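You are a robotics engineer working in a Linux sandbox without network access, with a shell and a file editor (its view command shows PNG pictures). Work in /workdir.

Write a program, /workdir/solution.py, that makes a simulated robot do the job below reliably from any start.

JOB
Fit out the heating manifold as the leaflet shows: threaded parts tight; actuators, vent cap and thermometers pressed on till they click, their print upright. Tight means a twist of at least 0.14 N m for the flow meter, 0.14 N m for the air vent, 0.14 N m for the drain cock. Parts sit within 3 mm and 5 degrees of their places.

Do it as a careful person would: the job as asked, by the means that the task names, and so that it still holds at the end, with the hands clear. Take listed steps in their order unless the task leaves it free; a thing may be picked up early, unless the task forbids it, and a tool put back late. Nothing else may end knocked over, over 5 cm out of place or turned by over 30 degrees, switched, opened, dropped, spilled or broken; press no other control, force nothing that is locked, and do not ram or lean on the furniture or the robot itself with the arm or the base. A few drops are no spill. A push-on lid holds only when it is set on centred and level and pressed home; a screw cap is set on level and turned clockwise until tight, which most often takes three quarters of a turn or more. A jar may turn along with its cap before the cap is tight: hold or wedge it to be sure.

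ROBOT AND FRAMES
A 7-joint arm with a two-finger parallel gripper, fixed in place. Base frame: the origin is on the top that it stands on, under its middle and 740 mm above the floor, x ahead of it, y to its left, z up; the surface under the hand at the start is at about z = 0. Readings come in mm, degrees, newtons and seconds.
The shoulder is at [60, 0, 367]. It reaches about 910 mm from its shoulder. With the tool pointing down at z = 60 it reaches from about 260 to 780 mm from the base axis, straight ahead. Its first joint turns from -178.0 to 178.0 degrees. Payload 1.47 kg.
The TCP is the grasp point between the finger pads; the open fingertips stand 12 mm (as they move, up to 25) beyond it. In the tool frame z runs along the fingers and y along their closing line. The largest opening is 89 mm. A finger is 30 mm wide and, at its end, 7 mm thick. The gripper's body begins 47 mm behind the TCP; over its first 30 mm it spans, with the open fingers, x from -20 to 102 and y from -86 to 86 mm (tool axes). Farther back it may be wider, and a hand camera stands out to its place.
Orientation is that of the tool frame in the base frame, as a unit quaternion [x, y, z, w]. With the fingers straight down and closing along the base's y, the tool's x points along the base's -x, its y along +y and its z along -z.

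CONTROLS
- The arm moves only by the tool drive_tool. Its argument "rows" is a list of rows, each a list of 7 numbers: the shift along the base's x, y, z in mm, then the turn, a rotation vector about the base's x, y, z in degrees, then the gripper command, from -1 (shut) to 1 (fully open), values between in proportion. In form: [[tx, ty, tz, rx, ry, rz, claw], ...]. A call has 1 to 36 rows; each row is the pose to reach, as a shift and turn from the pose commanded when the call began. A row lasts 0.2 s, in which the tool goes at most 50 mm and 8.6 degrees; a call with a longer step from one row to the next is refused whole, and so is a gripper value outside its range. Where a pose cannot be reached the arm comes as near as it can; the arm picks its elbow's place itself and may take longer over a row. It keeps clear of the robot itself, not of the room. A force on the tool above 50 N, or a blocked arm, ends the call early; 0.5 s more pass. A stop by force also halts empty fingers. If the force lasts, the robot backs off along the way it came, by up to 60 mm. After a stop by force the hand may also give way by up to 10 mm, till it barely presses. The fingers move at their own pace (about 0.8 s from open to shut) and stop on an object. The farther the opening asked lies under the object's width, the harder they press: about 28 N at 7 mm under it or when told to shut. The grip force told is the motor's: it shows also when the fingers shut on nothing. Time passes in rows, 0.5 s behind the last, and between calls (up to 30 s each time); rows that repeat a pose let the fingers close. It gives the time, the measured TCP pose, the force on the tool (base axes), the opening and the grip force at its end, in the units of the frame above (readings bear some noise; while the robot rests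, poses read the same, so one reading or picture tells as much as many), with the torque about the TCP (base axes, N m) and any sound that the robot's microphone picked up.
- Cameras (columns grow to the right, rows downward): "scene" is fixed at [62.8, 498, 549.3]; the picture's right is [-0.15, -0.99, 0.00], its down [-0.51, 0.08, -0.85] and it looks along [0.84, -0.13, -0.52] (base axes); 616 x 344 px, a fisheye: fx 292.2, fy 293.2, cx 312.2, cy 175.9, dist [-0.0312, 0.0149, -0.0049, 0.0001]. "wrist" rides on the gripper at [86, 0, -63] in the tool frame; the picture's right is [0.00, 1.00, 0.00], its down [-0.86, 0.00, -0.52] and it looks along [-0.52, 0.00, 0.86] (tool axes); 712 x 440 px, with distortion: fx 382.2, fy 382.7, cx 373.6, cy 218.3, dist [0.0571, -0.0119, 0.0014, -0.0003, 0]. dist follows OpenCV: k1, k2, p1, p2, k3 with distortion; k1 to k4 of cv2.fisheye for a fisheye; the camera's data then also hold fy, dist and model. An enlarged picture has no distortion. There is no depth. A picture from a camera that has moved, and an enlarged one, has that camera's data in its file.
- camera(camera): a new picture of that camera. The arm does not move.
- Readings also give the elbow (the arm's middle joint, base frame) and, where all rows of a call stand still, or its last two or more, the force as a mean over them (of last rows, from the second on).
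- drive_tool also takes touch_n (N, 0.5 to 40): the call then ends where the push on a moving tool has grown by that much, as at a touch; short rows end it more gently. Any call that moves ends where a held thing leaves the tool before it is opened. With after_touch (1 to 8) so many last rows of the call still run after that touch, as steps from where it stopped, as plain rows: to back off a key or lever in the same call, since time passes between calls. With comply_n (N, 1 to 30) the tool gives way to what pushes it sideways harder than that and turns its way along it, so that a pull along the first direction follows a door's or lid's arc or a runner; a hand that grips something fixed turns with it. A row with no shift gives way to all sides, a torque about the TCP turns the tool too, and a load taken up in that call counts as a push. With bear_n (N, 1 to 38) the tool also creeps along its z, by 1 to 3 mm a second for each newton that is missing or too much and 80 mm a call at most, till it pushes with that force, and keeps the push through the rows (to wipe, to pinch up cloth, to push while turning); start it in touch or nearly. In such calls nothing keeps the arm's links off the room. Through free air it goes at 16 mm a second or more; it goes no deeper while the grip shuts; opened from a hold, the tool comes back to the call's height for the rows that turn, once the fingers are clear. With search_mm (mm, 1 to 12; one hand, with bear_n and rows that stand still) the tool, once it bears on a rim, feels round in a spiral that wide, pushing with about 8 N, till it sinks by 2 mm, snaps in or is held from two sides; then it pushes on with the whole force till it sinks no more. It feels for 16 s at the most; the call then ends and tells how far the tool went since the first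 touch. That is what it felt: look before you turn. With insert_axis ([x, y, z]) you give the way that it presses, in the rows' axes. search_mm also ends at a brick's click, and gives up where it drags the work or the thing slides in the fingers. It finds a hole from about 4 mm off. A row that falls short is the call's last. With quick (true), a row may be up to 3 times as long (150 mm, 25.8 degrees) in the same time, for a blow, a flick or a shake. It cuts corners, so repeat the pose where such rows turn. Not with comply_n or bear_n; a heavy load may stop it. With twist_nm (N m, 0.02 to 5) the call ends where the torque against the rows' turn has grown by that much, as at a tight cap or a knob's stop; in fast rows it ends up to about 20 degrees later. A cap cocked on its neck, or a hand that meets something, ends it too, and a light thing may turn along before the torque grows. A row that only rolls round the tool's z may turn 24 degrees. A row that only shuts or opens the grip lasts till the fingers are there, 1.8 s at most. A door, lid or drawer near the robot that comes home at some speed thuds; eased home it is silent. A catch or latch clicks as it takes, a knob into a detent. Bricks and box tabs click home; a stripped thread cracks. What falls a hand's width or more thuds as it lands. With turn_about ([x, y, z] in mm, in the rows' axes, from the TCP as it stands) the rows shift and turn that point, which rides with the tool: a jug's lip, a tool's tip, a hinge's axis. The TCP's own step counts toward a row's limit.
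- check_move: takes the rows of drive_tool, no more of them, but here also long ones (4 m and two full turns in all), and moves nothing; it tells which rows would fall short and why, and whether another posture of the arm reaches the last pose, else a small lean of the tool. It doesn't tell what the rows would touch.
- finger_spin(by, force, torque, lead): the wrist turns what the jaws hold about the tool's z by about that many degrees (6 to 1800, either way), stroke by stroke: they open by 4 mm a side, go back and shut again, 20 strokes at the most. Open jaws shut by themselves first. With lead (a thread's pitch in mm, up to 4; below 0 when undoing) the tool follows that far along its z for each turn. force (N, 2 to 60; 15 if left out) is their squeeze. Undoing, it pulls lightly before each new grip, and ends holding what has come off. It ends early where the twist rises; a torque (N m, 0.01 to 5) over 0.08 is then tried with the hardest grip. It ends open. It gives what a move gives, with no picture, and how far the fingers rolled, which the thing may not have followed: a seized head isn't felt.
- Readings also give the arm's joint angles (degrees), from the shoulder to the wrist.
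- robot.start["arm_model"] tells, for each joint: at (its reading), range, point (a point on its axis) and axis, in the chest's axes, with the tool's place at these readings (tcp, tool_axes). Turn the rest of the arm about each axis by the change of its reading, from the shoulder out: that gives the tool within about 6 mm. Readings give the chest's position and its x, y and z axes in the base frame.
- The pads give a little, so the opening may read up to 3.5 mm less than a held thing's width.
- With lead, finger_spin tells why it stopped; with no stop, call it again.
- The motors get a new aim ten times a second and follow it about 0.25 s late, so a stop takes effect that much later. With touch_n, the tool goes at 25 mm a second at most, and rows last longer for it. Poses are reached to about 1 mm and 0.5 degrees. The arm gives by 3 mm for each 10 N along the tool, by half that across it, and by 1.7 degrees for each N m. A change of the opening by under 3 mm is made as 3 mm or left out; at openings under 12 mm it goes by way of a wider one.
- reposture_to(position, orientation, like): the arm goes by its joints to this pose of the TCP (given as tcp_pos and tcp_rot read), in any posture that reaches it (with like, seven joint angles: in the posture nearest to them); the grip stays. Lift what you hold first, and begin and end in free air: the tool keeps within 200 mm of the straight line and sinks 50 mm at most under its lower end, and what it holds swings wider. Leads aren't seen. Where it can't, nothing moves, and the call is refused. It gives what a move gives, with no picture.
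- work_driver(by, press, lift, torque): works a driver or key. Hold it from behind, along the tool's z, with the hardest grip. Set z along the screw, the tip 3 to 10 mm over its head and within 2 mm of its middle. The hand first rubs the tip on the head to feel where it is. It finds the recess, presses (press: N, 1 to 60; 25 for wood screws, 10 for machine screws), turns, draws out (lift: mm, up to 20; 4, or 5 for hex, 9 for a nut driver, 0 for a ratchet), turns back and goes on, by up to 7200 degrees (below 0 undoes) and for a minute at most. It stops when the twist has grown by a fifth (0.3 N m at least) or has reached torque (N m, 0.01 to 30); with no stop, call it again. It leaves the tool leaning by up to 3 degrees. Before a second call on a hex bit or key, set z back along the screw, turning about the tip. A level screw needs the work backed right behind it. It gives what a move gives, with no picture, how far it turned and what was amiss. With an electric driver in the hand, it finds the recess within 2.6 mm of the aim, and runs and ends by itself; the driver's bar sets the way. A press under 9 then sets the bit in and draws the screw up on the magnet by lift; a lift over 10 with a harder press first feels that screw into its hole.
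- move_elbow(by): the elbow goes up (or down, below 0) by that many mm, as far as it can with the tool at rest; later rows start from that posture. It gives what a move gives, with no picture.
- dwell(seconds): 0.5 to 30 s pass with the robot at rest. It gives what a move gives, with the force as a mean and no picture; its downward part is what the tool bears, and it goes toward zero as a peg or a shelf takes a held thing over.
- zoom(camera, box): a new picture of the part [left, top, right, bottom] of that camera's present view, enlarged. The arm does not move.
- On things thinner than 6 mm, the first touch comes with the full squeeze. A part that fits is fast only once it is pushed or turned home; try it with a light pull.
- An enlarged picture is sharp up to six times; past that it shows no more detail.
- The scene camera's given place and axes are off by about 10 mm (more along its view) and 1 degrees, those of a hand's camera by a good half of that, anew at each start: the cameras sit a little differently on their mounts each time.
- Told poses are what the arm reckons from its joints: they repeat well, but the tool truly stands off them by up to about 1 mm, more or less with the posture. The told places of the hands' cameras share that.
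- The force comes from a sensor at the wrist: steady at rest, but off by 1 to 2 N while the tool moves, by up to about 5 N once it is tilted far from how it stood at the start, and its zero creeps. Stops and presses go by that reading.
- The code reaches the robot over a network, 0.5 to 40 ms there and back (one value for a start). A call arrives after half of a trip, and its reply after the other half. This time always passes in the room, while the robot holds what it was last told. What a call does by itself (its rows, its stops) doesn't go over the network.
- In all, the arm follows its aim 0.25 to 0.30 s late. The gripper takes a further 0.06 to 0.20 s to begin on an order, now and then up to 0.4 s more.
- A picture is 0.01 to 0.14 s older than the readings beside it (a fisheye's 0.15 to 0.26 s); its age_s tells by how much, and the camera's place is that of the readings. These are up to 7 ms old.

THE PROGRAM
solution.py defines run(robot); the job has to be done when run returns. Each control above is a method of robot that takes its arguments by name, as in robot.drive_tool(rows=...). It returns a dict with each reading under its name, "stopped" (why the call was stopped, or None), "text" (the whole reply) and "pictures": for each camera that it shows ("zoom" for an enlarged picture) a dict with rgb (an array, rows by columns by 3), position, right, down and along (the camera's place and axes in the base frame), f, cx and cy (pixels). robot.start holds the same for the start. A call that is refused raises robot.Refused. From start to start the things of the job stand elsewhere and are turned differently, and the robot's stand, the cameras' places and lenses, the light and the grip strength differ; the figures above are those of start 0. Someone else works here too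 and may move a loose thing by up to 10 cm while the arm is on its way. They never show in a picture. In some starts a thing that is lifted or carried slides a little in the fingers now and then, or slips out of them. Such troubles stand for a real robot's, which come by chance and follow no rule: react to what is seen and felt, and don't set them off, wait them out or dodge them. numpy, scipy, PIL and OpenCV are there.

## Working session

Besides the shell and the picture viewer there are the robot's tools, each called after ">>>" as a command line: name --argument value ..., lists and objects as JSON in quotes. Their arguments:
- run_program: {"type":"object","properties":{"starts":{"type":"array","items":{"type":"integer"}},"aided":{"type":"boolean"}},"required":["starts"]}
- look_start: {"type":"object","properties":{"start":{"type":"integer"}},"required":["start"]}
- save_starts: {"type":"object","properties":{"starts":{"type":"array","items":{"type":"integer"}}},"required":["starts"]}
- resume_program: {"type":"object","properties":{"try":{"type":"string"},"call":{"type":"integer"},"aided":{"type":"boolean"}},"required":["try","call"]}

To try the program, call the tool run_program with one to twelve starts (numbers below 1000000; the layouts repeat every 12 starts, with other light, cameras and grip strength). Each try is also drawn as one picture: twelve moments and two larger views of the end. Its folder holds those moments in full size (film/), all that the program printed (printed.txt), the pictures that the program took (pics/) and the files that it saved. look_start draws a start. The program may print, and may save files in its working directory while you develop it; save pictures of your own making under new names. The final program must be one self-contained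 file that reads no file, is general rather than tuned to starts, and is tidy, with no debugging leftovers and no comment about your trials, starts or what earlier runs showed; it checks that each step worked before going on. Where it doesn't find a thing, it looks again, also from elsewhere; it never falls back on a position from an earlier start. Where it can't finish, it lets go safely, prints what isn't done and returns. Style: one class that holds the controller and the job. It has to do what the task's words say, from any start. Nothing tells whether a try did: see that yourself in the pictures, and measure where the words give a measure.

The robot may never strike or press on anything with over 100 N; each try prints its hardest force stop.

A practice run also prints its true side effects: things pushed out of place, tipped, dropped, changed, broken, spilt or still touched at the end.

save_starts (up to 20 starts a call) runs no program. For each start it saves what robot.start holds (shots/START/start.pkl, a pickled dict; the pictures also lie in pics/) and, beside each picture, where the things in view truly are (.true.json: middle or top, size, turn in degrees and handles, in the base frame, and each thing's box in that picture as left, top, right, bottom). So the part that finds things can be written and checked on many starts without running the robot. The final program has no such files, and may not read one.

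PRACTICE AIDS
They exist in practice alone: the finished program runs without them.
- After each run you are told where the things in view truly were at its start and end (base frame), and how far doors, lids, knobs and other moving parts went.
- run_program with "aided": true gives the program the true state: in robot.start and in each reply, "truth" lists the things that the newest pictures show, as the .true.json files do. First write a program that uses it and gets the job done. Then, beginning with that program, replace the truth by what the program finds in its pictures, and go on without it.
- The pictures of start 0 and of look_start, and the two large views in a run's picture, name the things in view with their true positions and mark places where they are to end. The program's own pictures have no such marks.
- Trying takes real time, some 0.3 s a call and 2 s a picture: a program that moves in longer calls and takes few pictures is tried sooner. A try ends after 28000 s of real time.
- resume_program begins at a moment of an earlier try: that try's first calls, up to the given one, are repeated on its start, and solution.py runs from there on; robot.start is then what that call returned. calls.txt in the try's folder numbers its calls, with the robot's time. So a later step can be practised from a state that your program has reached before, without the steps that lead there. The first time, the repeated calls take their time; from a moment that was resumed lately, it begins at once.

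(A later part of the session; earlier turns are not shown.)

View /workdir/v/m0.png

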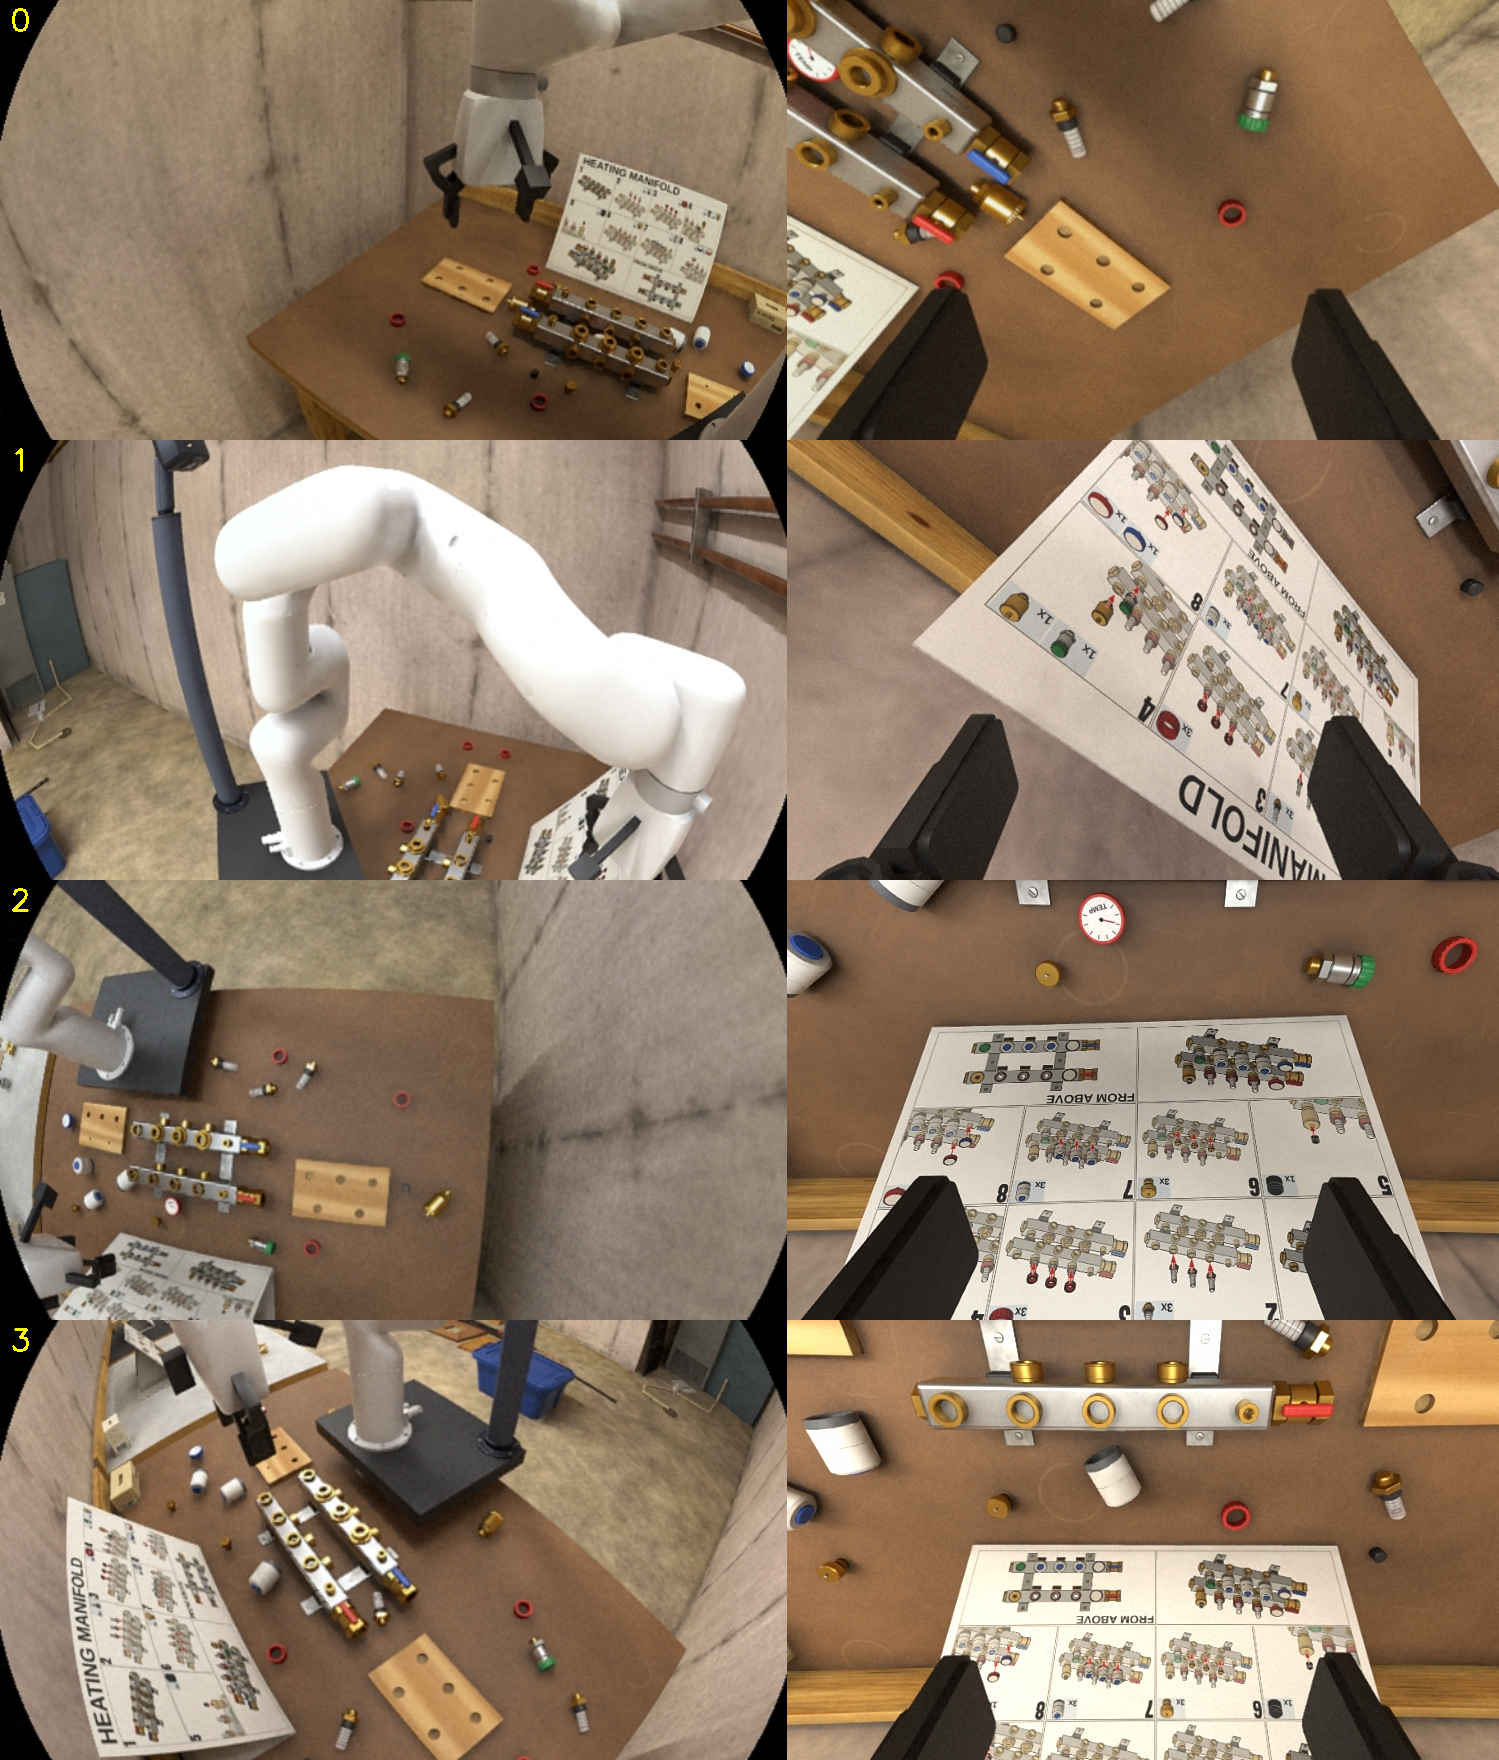

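View /workdir/v/m1.png

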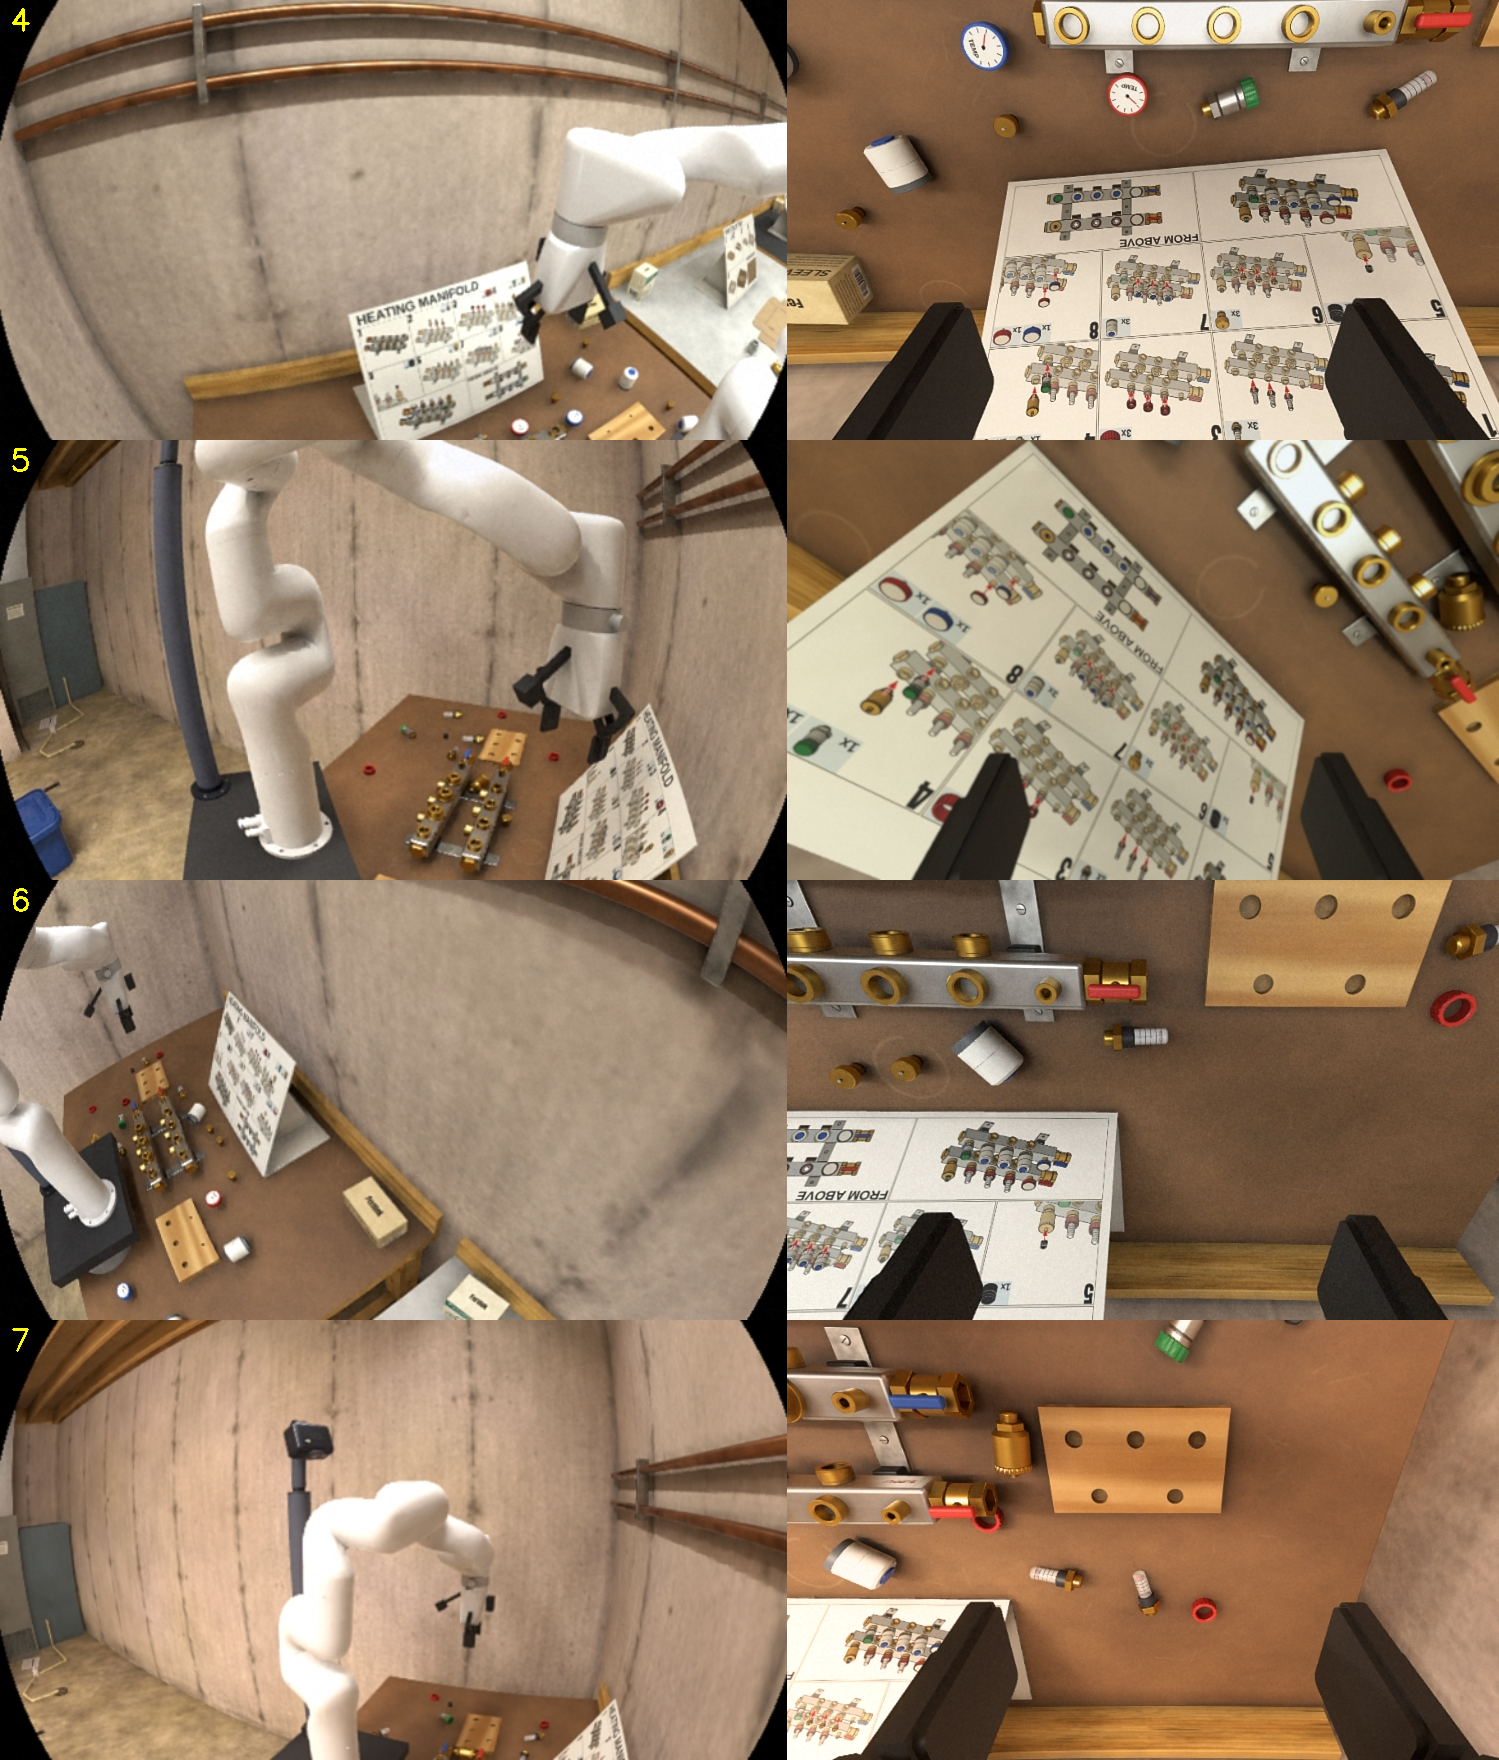

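View /workdir/v/m2.png

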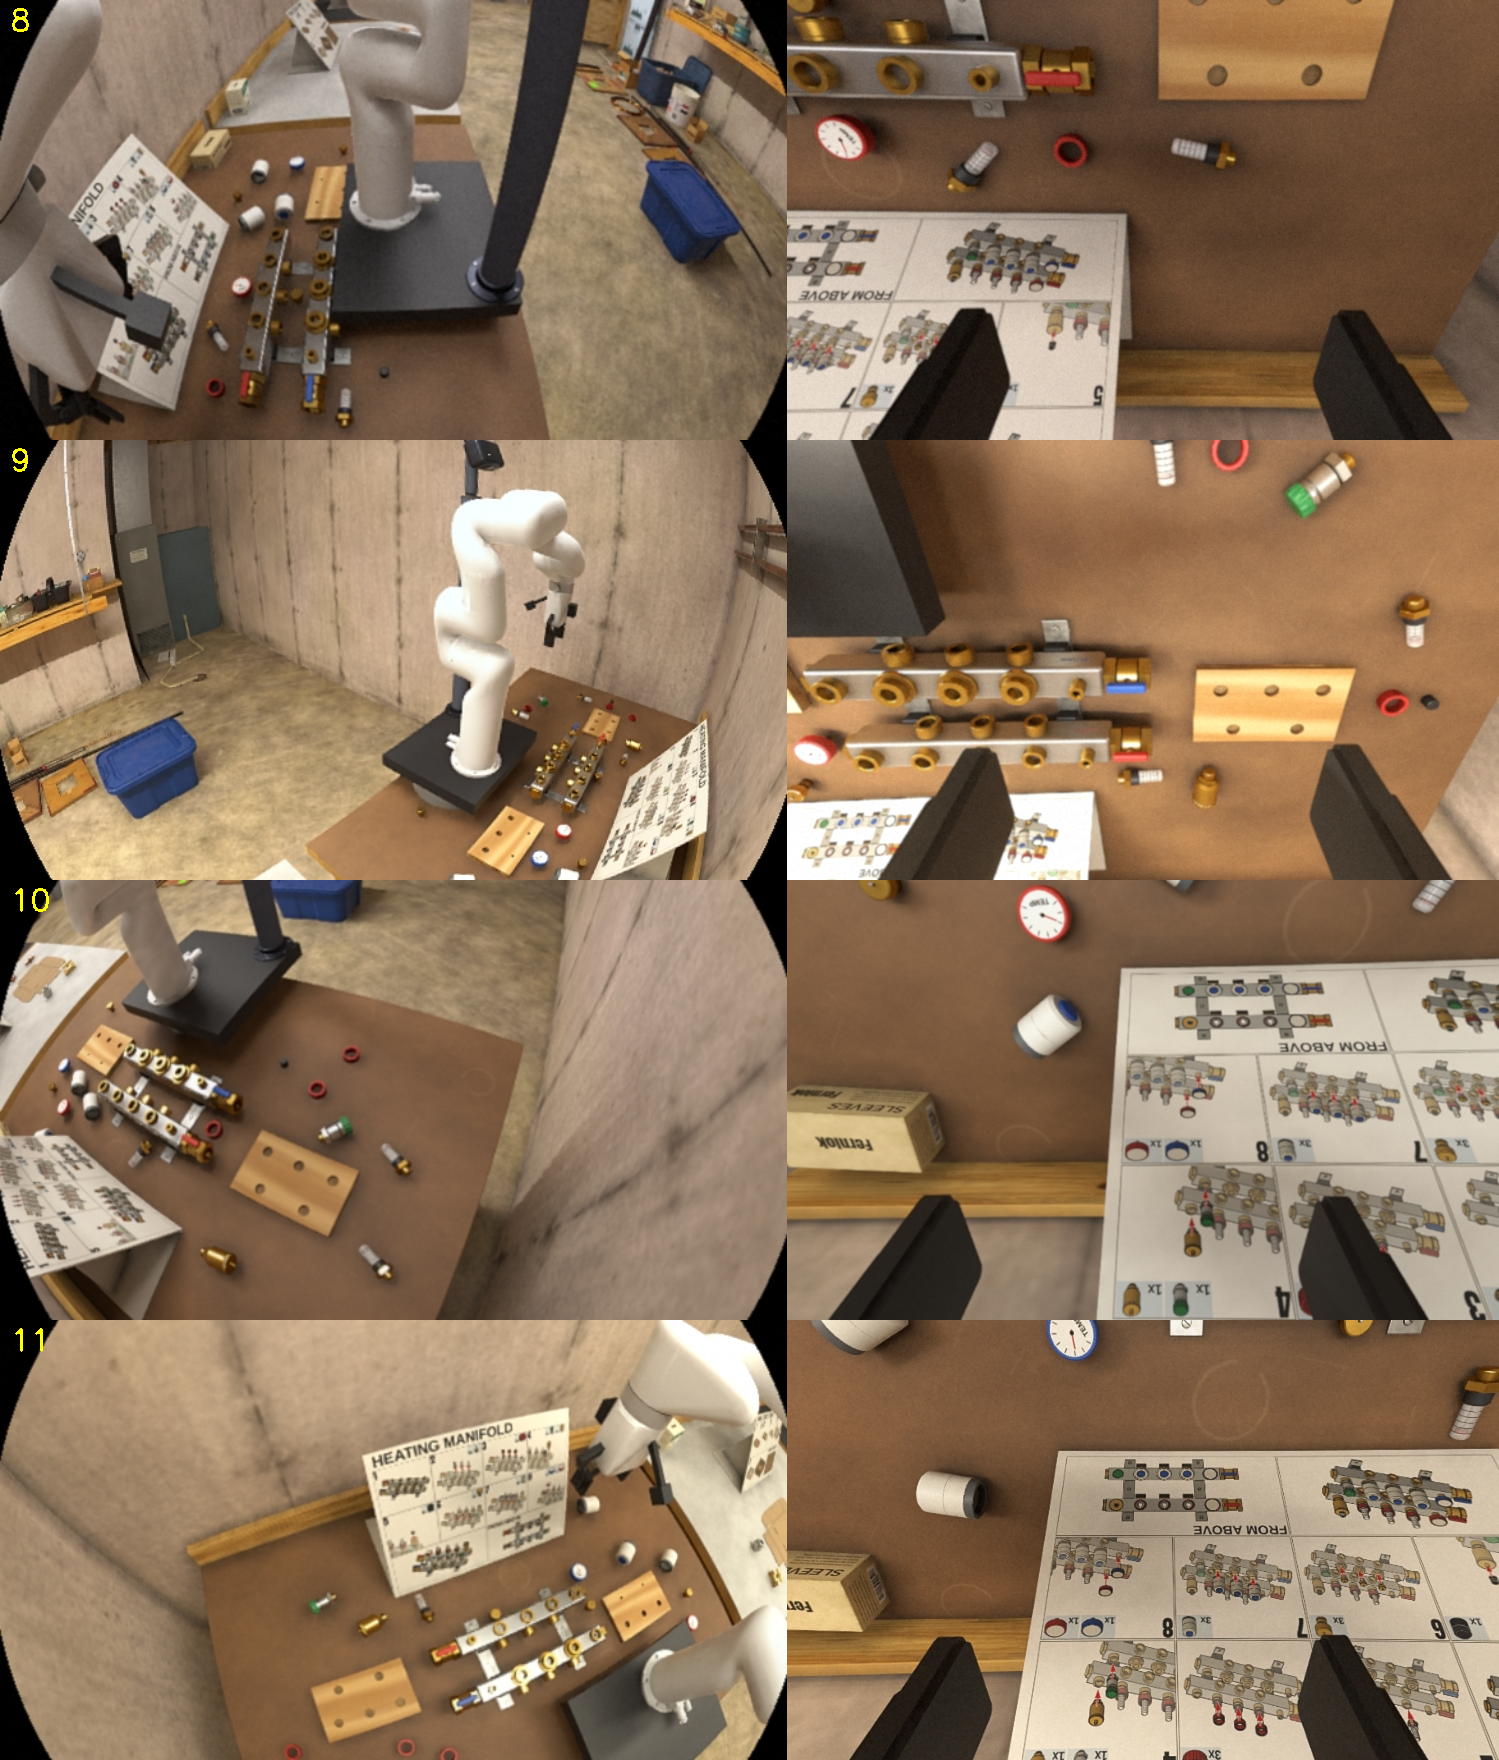

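```bash
cd /workdir; cat > solution.py <<'E'
import numpy as np, cv2
def run(robot):
    r=robot.zoom(camera='scene', box=[280,65,450,220])
    print(r['text']); print({k:(v if k!='rgb' else v.shape) for k,v in r['pictures']['zoom'].items()})
    for b in ([285,90,370,150],[360,80,450,140],[290,135,375,185],[365,125,450,175],[300,165,380,215],[370,150,450,200]):
        robot.zoom(camera='scene', box=b)
    r=robot.zoom(camera='wrist', box=[280,125,470,230])
    print(r['text']); print({k:(v if k!='rgb' else v.shape) for k,v in r['pictures']['zoom'].items()})
    r=robot.zoom(camera='wrist', box=[500,125,690,230])
    r=robot.drive_tool(rows=[[0,0,10,0,0,0,1]])
    print(r['text']); print(r.keys(), r['pictures'].keys())
    print(dir(robot))
E
```

```text
(no output)
```

>>> run_program --starts '[11]' --aided true

```text
start 11: the program ran to its end; ended at 1 s after 10 calls; force stops 0; side effects: none; picture: runs/003_start11/film.png
truly, at the start (base frame, mm): lock ring middle [177.0, 496.0, 7.0], turned 39.0 degrees; valve insert middle [349.0, 241.0, 15.0], turned 70.0 degrees; lock ring middle [231.0, 699.0, 7.0], turned -74.0 degrees; valve insert middle [280.0, 31.0, 15.0], turned 87.0 degrees; lock ring middle [132.0, 430.0, 7.0], turned 149.0 degrees; valve insert middle [178.0, -273.0, 15.0], turned -117.0 degrees; flow meter middle [31.0, 377.0, 11.0], turned 8.0 degrees; valve actuator middle [499.0, -115.0, 20.0], turned 79.0 degrees; flow meter middle [416.0, 366.0, 11.0], turned 3.0 degrees; valve actuator middle [278.0, -263.0, 20.0], turned 116.0 degrees; flow meter middle [96.0, 678.0, 11.0], turned -42.0 degrees; valve actuator middle [348.0, -137.0, 20.0], turned -63.0 degrees; red thermometer middle [109.0, -228.0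, 15.0], turned -154.0 degrees; blue thermometer middle [357.0, 20.0, 15.0], turned -147.0 degrees; air vent middle [420.0, 473.0, 17.0], turned 1.0 degrees; vent cap middle [59.0, 514.0, 7.0], turned -28.0 degrees
truly, at the end (base frame, mm): lock ring middle [177.0, 496.0, 7.0], turned 39.0 degrees; valve insert middle [349.0, 241.0, 15.0], turned 70.0 degrees; lock ring middle [231.0, 699.0, 7.0], turned -74.0 degrees; valve insert middle [280.0, 31.0, 15.0], turned 87.0 degrees; lock ring middle [132.0, 430.0, 7.0], turned 149.0 degrees; valve insert middle [178.0, -273.0, 15.0], turned -117.0 degrees; flow meter middle [31.0, 377.0, 11.0], turned 8.0 degrees; valve actuator middle [499.0, -115.0, 20.0], turned 79.0 degrees; flow meter middle [416.0, 366.0, 11.0], turned 3.0 degrees; valve actuator middle [278.0, -263.0, 20.0], turned 116.0 degrees; flow meter middle [96.0, 678.0, 11.0], turned -42.0 degrees; valve actuator middle [348.0, -137.0, 20.0], turned -63.0 degrees; red thermometer middle [109.0, -228.0, 15.0], turned -154.0 degrees; blue thermometer middle [357.0, 20.0, 15.0], turned -147.0 degrees; air vent middle [420.0, 473.0, 17.0], turned 1.0 degrees; vent cap middle [59.0, 514.0, 7.0], turned -28.0 degrees
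3.18 times; it has an f, cx and cy of its own
{'position': array([226.6, 497.6, 703.7]), 'right': array([-0.3459, -0.9383,  0.    ]), 'down': array([-0.8305,  0.3062, -0.4652]), 'along': array([ 0.4365, -0.1609, -0.8852]), 'f': 929.9, 'cx': 108.4, 'cy': 434.6, 'age_s': 0.202, 'rgb': (616, 616, 3)}
3.76 times; it has an f, cx and cy of its own
{'position': array([336. ,  82.7, 371. ]), 'right': array([6.e-04, 1.e+00, 6.e-04]), 'down': array([ 0.856 , -0.0009,  0.5171]), 'along': array([ 5.171e-01,  2.000e-04, -8.560e-01]), 'f': 1437.5, 'cx': 350.7, 'cy': 374.0, 'age_s': 0.041, 'rgb': (443, 712, 3)}
clock: 1.0
tcp_pos: [422.6, 81.7, 317.2]
tcp_rot: [0.0, 1.0, 0.0, 0.0]
wrist_force: [-0.1, 0.2, -0.1]
torque: [-0.02, -0.02, 0.0]
opening: 88.9
finger_force: 0.0
joint angles: [85.6, -43.2, -60.7, 134.4, -38.3, 74.3, -134.7]
elbow: [92.0, -184.9, 597.9]
joints allow a turn about the tool's z of: [340.0, -60.0]
chest position: [-0.0, -0.1, 367.0]
chest axes: [[1.0, 0.0, 0.0], [0.0, 1.0, 0.0], [0.0, 0.0, 1.0]]
dict_keys(['stopped', 'text', 'clock', 'tcp_pos', 'tcp_rot', 'wrist_force', 'torque', 'opening', 'finger_force', 'joint angles', 'elbow', "joints allow a turn about the tool's z of", 'chest position', 'chest axes', 'truth', 'pictures']) dict_keys([])
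['Refused', '__class__', '__delattr__', '__dict__', '__dir__', '__doc__', '__eq__', '__firstlineno__', '__format__', '__ge__', '__getattr__', '__getattribute__', '__getstate__', '__gt__', '__hash__', '__init__', '__init_subclass__', '__le__', '__lt__', '__module__', '__ne__', '__new__', '__reduce__', '__reduce_ex__', '__repr__', '__setattr__', '__sizeof__', '__static_attributes__', '__str__', '__subclasshook__', '__weakref__', '_answer', '_n', 'start']
```

```bash
cd /workdir; ls runs/003_start11 runs/003_start11/*/; cat runs/003_start11/calls.txt; python3 - <<'E'
import cv2,glob,numpy as np
fs=sorted(glob.glob('runs/003_start11/pics/*zoom*.png'))
ims=[cv2.imread(f) for f in fs]
print([i.shape for i in ims])
W=np.zeros((1400,1900,3),np.uint8)
x=y=0;h=0
for i in ims:
    if x+i.shape[1]>1900: x=0;y+=h;h=0
    if y+i.shape[0]>1400: break
    W[y:y+i.shape[0],x:x+i.shape[1]]=i; x+=i.shape[1];h=max(h,i.shape[0])
cv2.imwrite('v/a.png',W)
E
```

```text
runs/003_start11:
calls.txt
film
film.png
pics
printed.txt
solution.py

runs/003_start11/film/:
00_0s.png
01_0s.png
02_0s.png
03_0s.png
04_0s.png
05_0s.png
06_1s.png
07_1s.png
08_1s.png
09_1s.png
10_1s.png
11_1s.png

runs/003_start11/pics/:
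000_scene.json
000_scene.png
000_wrist.json
000_wrist.png
001_zoom.json
001_zoom.png
002_zoom.json
002_zoom.png
003_zoom.json
003_zoom.png
004_zoom.json
004_zoom.png
005_zoom.json
005_zoom.png
006_zoom.json
006_zoom.png
007_zoom.json
007_zoom.png
008_zoom.json
008_zoom.png
009_zoom.json
009_zoom.png
1 0.0 s zoom
2 0.1 s zoom
3 0.1 s zoom
4 0.1 s zoom
5 0.1 s zoom
6 0.2 s zoom
7 0.2 s zoom
8 0.2 s zoom
9 0.3 s zoom
10 1.0 s drive_tool
[(616, 616, 3), (616, 616, 3), (616, 616, 3), (616, 616, 3), (616, 616, 3), (616, 616, 3), (616, 616, 3), (443, 712, 3), (443, 712, 3)]
```

View /workdir/v/a.png

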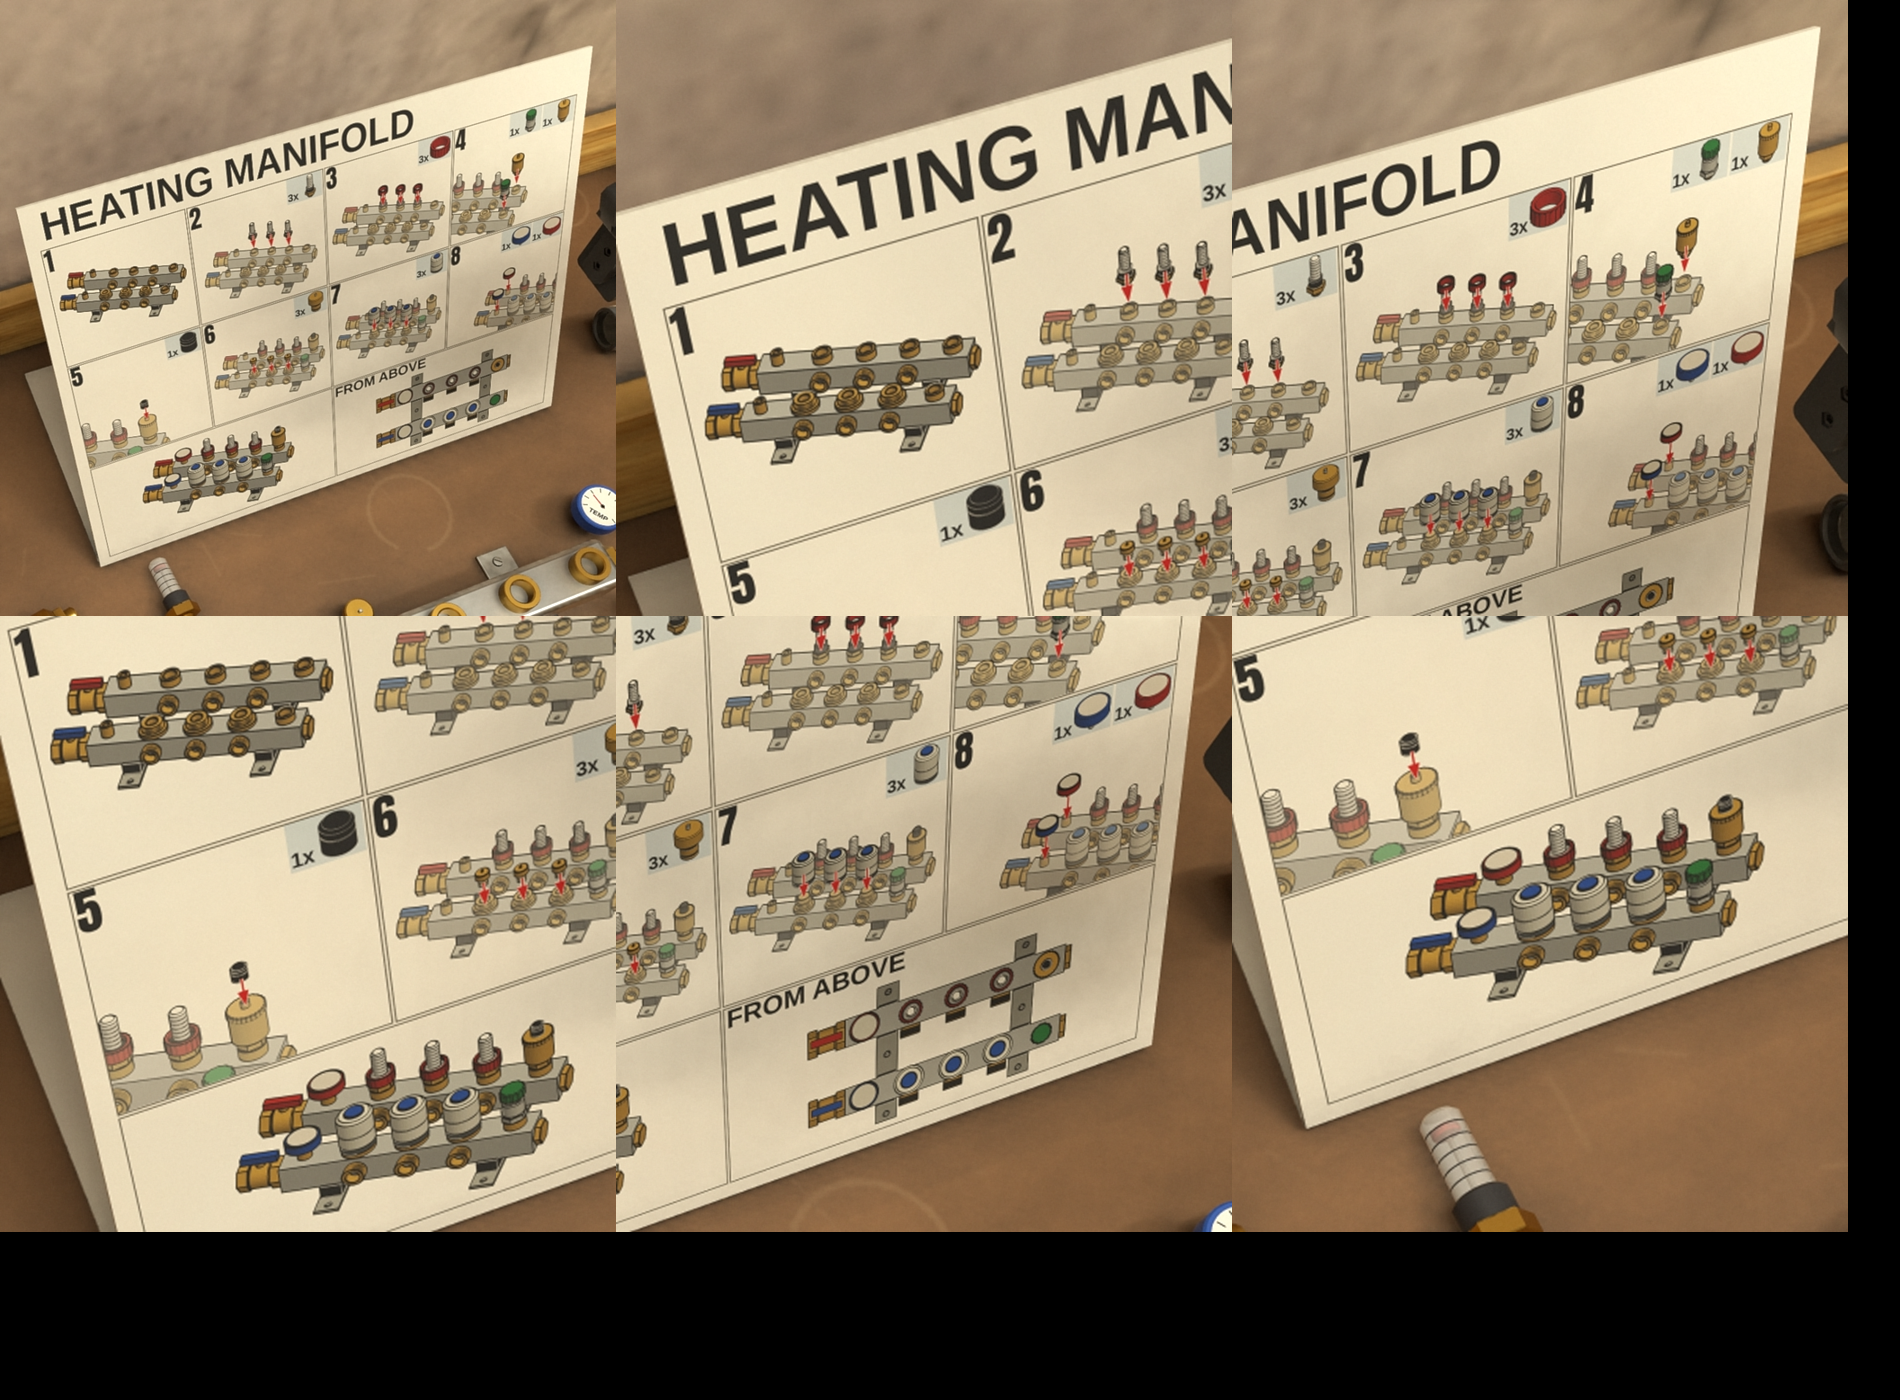

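View /workdir/runs/003_start11/film.png

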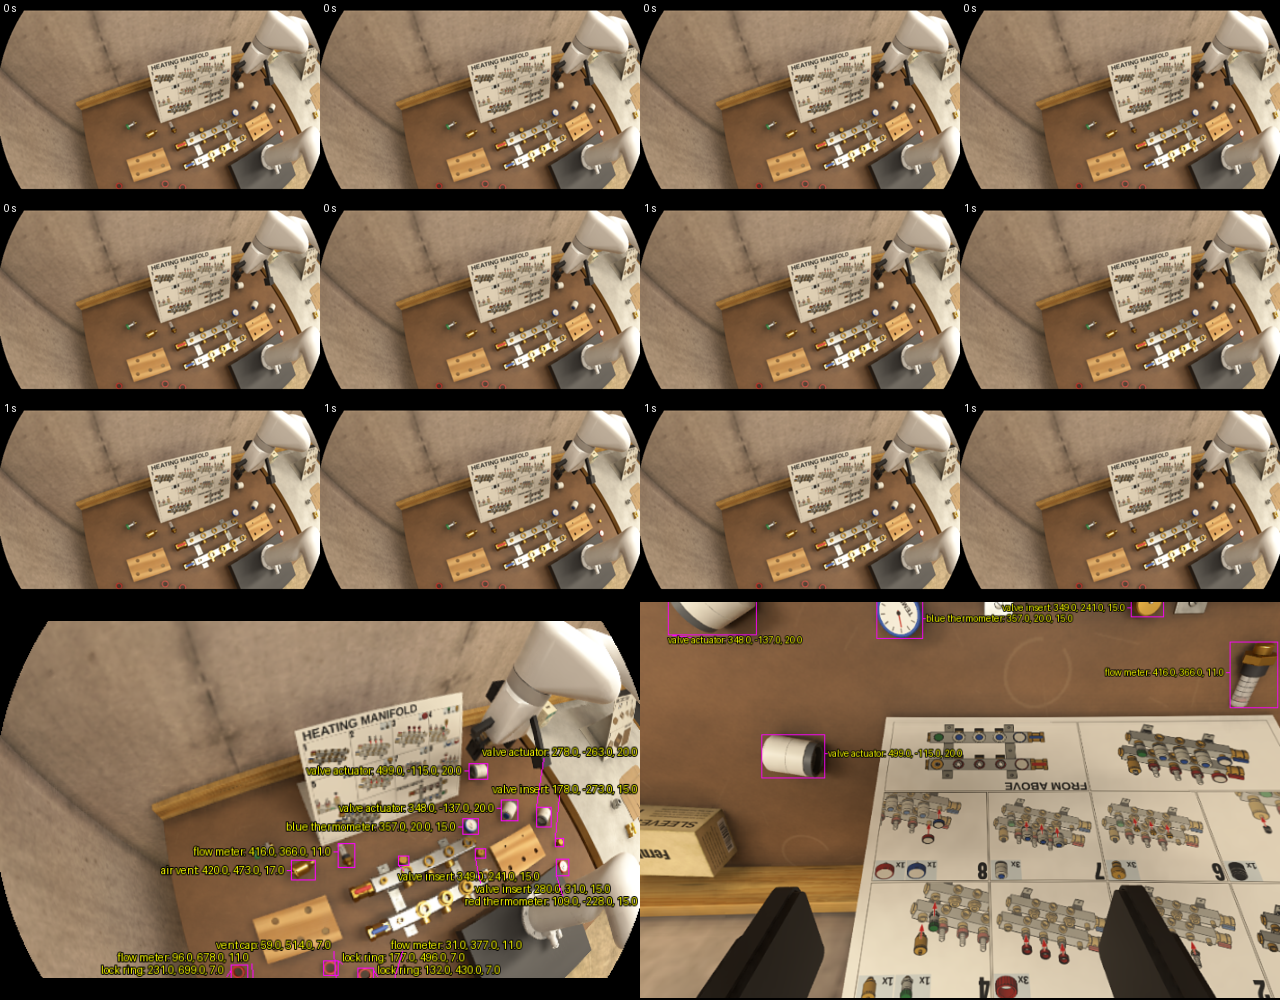

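```bash
cd /workdir; cat runs/003_start11/printed.txt | head -5; python3 -c "
import cv2; print(cv2.imread('runs/003_start11/film/00_0s.png').shape)"; pip list 2>/dev/null; which gcc g++ cc; python3 --version
```

```text
3.18 times; it has an f, cx and cy of its own
{'position': array([226.6, 497.6, 703.7]), 'right': array([-0.3459, -0.9383,  0.    ]), 'down': array([-0.8305,  0.3062, -0.4652]), 'along': array([ 0.4365, -0.1609, -0.8852]), 'f': 929.9, 'cx': 108.4, 'cy': 434.6, 'age_s': 0.202, 'rgb': (616, 616, 3)}
3.76 times; it has an f, cx and cy of its own
{'position': array([336. ,  82.7, 371. ]), 'right': array([6.e-04, 1.e+00, 6.e-04]), 'down': array([ 0.856 , -0.0009,  0.5171]), 'along': array([ 5.171e-01,  2.000e-04, -8.560e-01]), 'f': 1437.5, 'cx': 350.7, 'cy': 374.0, 'age_s': 0.041, 'rgb': (443, 712, 3)}
clock: 1.0
(400, 640, 3)
Python 3.13.15which: no gcc in (/usr/local/sbin:/usr/local/bin:/usr/sbin:/usr/bin:/sbin:/bin)
which: no g++ in (/usr/local/sbin:/usr/local/bin:/usr/sbin:/usr/bin:/sbin:/bin)
which: no cc in (/usr/local/sbin:/usr/local/bin:/usr/sbin:/usr/bin:/sbin:/bin)
```

```bash
cd /workdir; mkdir -p dev; cat > dev/base.py <<'E'
import numpy as np, cv2, pickle, time
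from scipy.spatial.transform import Rotation as Rot
def unit(v): v=np.asarray(v,float); return v/np.linalg.norm(v)
def rv(axis,deg): return Rot.from_rotvec(unit(axis)*np.radians(deg)).as_matrix()
DOWN=np.diag([-1.,1,-1])
def down(yaw=0,pitch=0): return rv([0,0,1],yaw)@DOWN@rv([0,1,0],pitch)
class B:
    def __init__(s,robot):
        s.r=robot; s.last=robot.start; s.g=1.; s.log=[]
    def up(s,r):
        if 'tcp_pos' in r: s.last=r
        return r
    @property
    def p(s): return np.array(s.last['tcp_pos'],float)
    @property
    def R(s): return Rot.from_quat(s.last['tcp_rot']).as_matrix()
    @property
    def q(s): return np.array(s.last['joint angles'],float)
    def rows(s,p,R,step=40,dstep=8):
        d=np.asarray(p,float)-s.p; w=np.degrees(Rot.from_matrix(R@s.R.T).as_rotvec())
        n=int(max(1,np.ceil(np.linalg.norm(d)/step),np.ceil(np.linalg.norm(w)/dstep)))
        return [[*map(float,d*k/n),*map(float,w*k/n),s.g] for k in range(1,n+1)]
    def go(s,p,R=None,g=None,step=40,dstep=8,**kw):
        if g is not None: s.g=g
        if R is None: R=s.R
        while True:
            rows=s.rows(p,R,step,dstep)
            r=s.up(s.r.drive_tool(rows=rows[:36],**kw))
            if len(rows)<=36 or r['stopped']: break
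        err=np.linalg.norm(s.p-p)
        if r['stopped'] or err>3: print('go',np.round(p),'->',s.p,r['stopped'],s.q)
        return r
    def rep(s,p,R,like=None):
        kw={} if like is None else {'like':[float(x) for x in like]}
        return s.up(s.r.reposture_to(position=[float(x) for x in p],orientation=[float(x) for x in Rot.from_matrix(R).as_quat()],**kw))
    def pic(s,cam='wrist',box=None,tag=''):
        r=s.r.camera(camera=cam) if box is None else s.r.zoom(camera=cam,box=[int(x) for x in box])
        P=dict(r['pictures']['zoom' if box is not None else cam]); P.update(p=s.p,R=s.R,q=s.q,tag=tag,cam=cam,truth=r.get('truth'),opening=s.last['opening'])
        s.log.append(P); return P
    def save(s,name='log.pkl'): pickle.dump(s.log,open(name,'wb'))
def proj(P,X):
    X=np.atleast_2d(X)-P['position']; c=np.c_[X@P['right'],X@P['down'],X@P['along']]
    x,y=c[:,0]/c[:,2],c[:,1]/c[:,2]
    if P.get('model')=='radial':
        k1,k2,p1,p2,k3=P['dist']; r2=x*x+y*y; k=1+k1*r2+k2*r2*r2
        x,y=x*k+2*p1*x*y+p2*(r2+2*x*x), y*k+p1*(r2+2*y*y)+2*p2*x*y
    elif P.get('model')=='fisheye':
        r=np.hypot(x,y); t=np.arctan(r); k=P['dist']; td=t*(1+k[0]*t**2+k[1]*t**4+k[2]*t**6+k[3]*t**8); x,y=x*td/r,y*td/r
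    return np.c_[P['f']*x+P['cx'],P.get('fy',P['f'])*y+P['cy']]
E
cat > mk.sh <<'E'
#!/bin/bash
cat "$@" > /workdir/solution.py
E
chmod +x mk.sh
cat > dev/e1.py <<'E'
def run(robot):
    b=B(robot); t0=time.time()
    for p,yaw,pitch in (([330,160,330],0,0),([330,160,300],0,20),([300,160,300],0,31),([270,250,300],90,20),([270,60,300],90,20),([260,330,200],90,0),([260,130,200],90,0)):
        b.go(p,down(yaw,pitch)); print(b.p,b.q,b.last['elbow'],b.last['clock'],time.time()-t0)
        b.pic()
    b.pic('scene')
    b.go([330,250,330],down(0,0))
    for g in (1,0,-1):
        r=b.go([330,250,330],down(0,0),g=g); r=b.up(robot.dwell(seconds=1)); print(r['opening'])
        P=b.pic('scene'); u=proj(P,b.p+[0,0,80])[0]
        b.pic('scene',[u[0]-90,u[1]-90,u[0]+90,u[1]+90]); b.pic()
    print(robot.check_move(rows=[[-130,-250,-200,0,0,0,1]])['text'])
    print(robot.check_move(rows=[[-100,-250,-200,0,0,0,1]])['text'])
    print(robot.check_move(rows=[[-60,-250,-200,0,0,0,1]]))
    print(time.time()-t0)
    b.save()
E
./mk.sh dev/base.py dev/e1.py
```

```text
(no output)
```

>>> run_program --starts '[11]'

```text
start 11: the program ran to its end; ended at 23 s after 34 calls; force stops 0; side effects: none; picture: runs/004_start11/film.png
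truly, at the start (base frame, mm): lock ring middle [177.0, 496.0, 7.0], turned 39.0 degrees; valve insert middle [349.0, 241.0, 15.0], turned 70.0 degrees; lock ring middle [231.0, 699.0, 7.0], turned -74.0 degrees; valve insert middle [280.0, 31.0, 15.0], turned 87.0 degrees; lock ring middle [132.0, 430.0, 7.0], turned 149.0 degrees; valve insert middle [178.0, -273.0, 15.0], turned -117.0 degrees; flow meter middle [31.0, 377.0, 11.0], turned 8.0 degrees; valve actuator middle [499.0, -115.0, 20.0], turned 79.0 degrees; flow meter middle [416.0, 366.0, 11.0], turned 3.0 degrees; valve actuator middle [278.0, -263.0, 20.0], turned 116.0 degrees; flow meter middle [96.0, 678.0, 11.0], turned -42.0 degrees; valve actuator middle [348.0, -137.0, 20.0], turned -63.0 degrees; red thermometer middle [109.0, -228.0, 15.0], turned -154.0 degrees; blue thermometer middle [357.0, 20.0, 15.0], turned -147.0 degrees; air vent middle [420.0, 473.0, 17.0], turned 1.0 degrees; vent cap middle [59.0, 514.0, 7.0], turned -28.0 degrees
truly, at the end (base frame, mm): lock ring middle [177.0, 496.0, 7.0], turned 39.0 degrees; valve insert middle [349.0, 241.0, 15.0], turned 70.0 degrees; lock ring middle [231.0, 699.0, 7.0], turned -74.0 degrees; valve insert middle [280.0, 31.0, 15.0], turned 87.0 degrees; lock ring middle [132.0, 430.0, 7.0], turned 149.0 degrees; valve insert middle [178.0, -273.0, 15.0], turned -117.0 degrees; flow meter middle [31.0, 377.0, 11.0], turned 8.0 degrees; valve actuator middle [499.0, -115.0, 20.0], turned 79.0 degrees; flow meter middle [416.0, 366.0, 11.0], turned 3.0 degrees; valve actuator middle [278.0, -263.0, 20.0], turned 116.0 degrees; flow meter middle [96.0, 678.0, 11.0], turned -42.0 degrees; valve actuator middle [348.0, -137.0, 20.0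], turned -63.0 degrees; red thermometer middle [109.0, -228.0, 15.0], turned -154.0 degrees; blue thermometer middle [357.0, 20.0, 15.0], turned -147.0 degrees; air vent middle [420.0, 473.0, 17.0], turned 1.0 degrees; vent cap middle [59.0, 514.0, 7.0], turned -28.0 degrees
[329.4 160.3 329.8] [  86.   -46.3  -44.6  143.2  -31.6   75.8 -119.7] [84.0, -187.9, 596.9] 1.4 0.706810474395752
[331.2 159.4 300.3] [  97.9  -35.6  -64.4  133.4  -18.2   80.7 -131.6] [128.0, -143.8, 617.9] 2.5 1.8291821479797363
[299.4 160.1 299.6] [ 102.9  -35.2  -70.   131.8  -11.8   86.8 -132.8] [142.0, -139.0, 616.8] 3.5 2.7402114868164062
[270.2 250.1 300.3] [ 144.   -51.   -68.6  129.   -44.9   99.7 -173.4] [263.0, -87.0, 566.0] 6.5 4.5276336669921875
[270.   59.6 299.8] [ 121.4  -93.7  -49.4  148.6  -52.7  132.8 -172.3] [248.1, -231.0, 381.9] 8.1 6.127094030380249
[259.5 330.5 200. ] [ 155.6  -91.5  -76.   136.6  -80.7  101.3 -157.1] [348.1, -74.9, 372.1] 10.3 7.669012546539307
go [260 130 200] -> [259.8 134.9 200.7] None [ 112.6 -116.1  -68.5  163.1  -77.6  120.8 -175.9]
[259.8 134.9 200.7] [ 112.6 -116.1  -68.5  163.1  -77.6  120.8 -175.9] [209.9, -232.0, 254.9] 12.1 9.104216814041138
88.9
44.4
0.0
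would fall short: row 1 (row 1: the arm would meet the robot's body; short by 56.0 mm and 0.0 degrees; no clear posture reaches the last pose from here; it does with the tool turned by [-21.0, 21.0, 0.0] degrees about the base axes)
would fall short: row 1 (row 1: the arm would meet the robot's body; short by 25.0 mm and 0.0 degrees; no clear posture reaches the last pose from here; it does with the tool turned by [-11.0, 11.0, 0.0] degrees about the base axes)
{'stopped': None, 'text': 'every row is in reach', 'every row is in reach': '', 'pictures': {}}
20.742383241653442
```

```bash
cd /workdir; ls runs/004_start11; cat > dev/tile.py <<'E'
import cv2,sys,numpy as np,pickle
def tile(ims,cols,out,scale=1,labels=None,rgb=True):
    ims=[cv2.resize(i,None,fx=scale,fy=scale,interpolation=cv2.INTER_AREA if scale<1 else cv2.INTER_CUBIC) if scale!=1 else i for i in ims]
    h=max(i.shape[0] for i in ims); w=max(i.shape[1] for i in ims); rows=-(-len(ims)//cols)
    W=np.zeros((rows*h,cols*w,3),np.uint8)
    for k,i in enumerate(ims):
        if i.ndim==2: i=np.dstack([i]*3)
        y,x=k//cols*h,k%cols*w; W[y:y+i.shape[0],x:x+i.shape[1]]=i
        cv2.putText(W,str(labels[k] if labels else k),(x+4,y+16),0,.55,(255,255,0),1,cv2.LINE_AA)
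    cv2.imwrite(out,W[:,:,::-1] if rgb else W)
if __name__=='__main__':
    L=pickle.load(open(sys.argv[1],'rb')); idx=eval(sys.argv[2]); 
    tile([L[i]['rgb'] for i in idx],int(sys.argv[3]),'/workdir/v/a.png',float(sys.argv[4]) if len(sys.argv)>4 else 1,[f"{i} {L[i].get('tag','')}" for i in idx])
E
python3 dev/tile.py runs/004_start11/log.pkl "[0,2,3,4,5,6]" 2
```

```text
calls.txt
film
film.png
log.pkl
pics
printed.txt
solution.py
```

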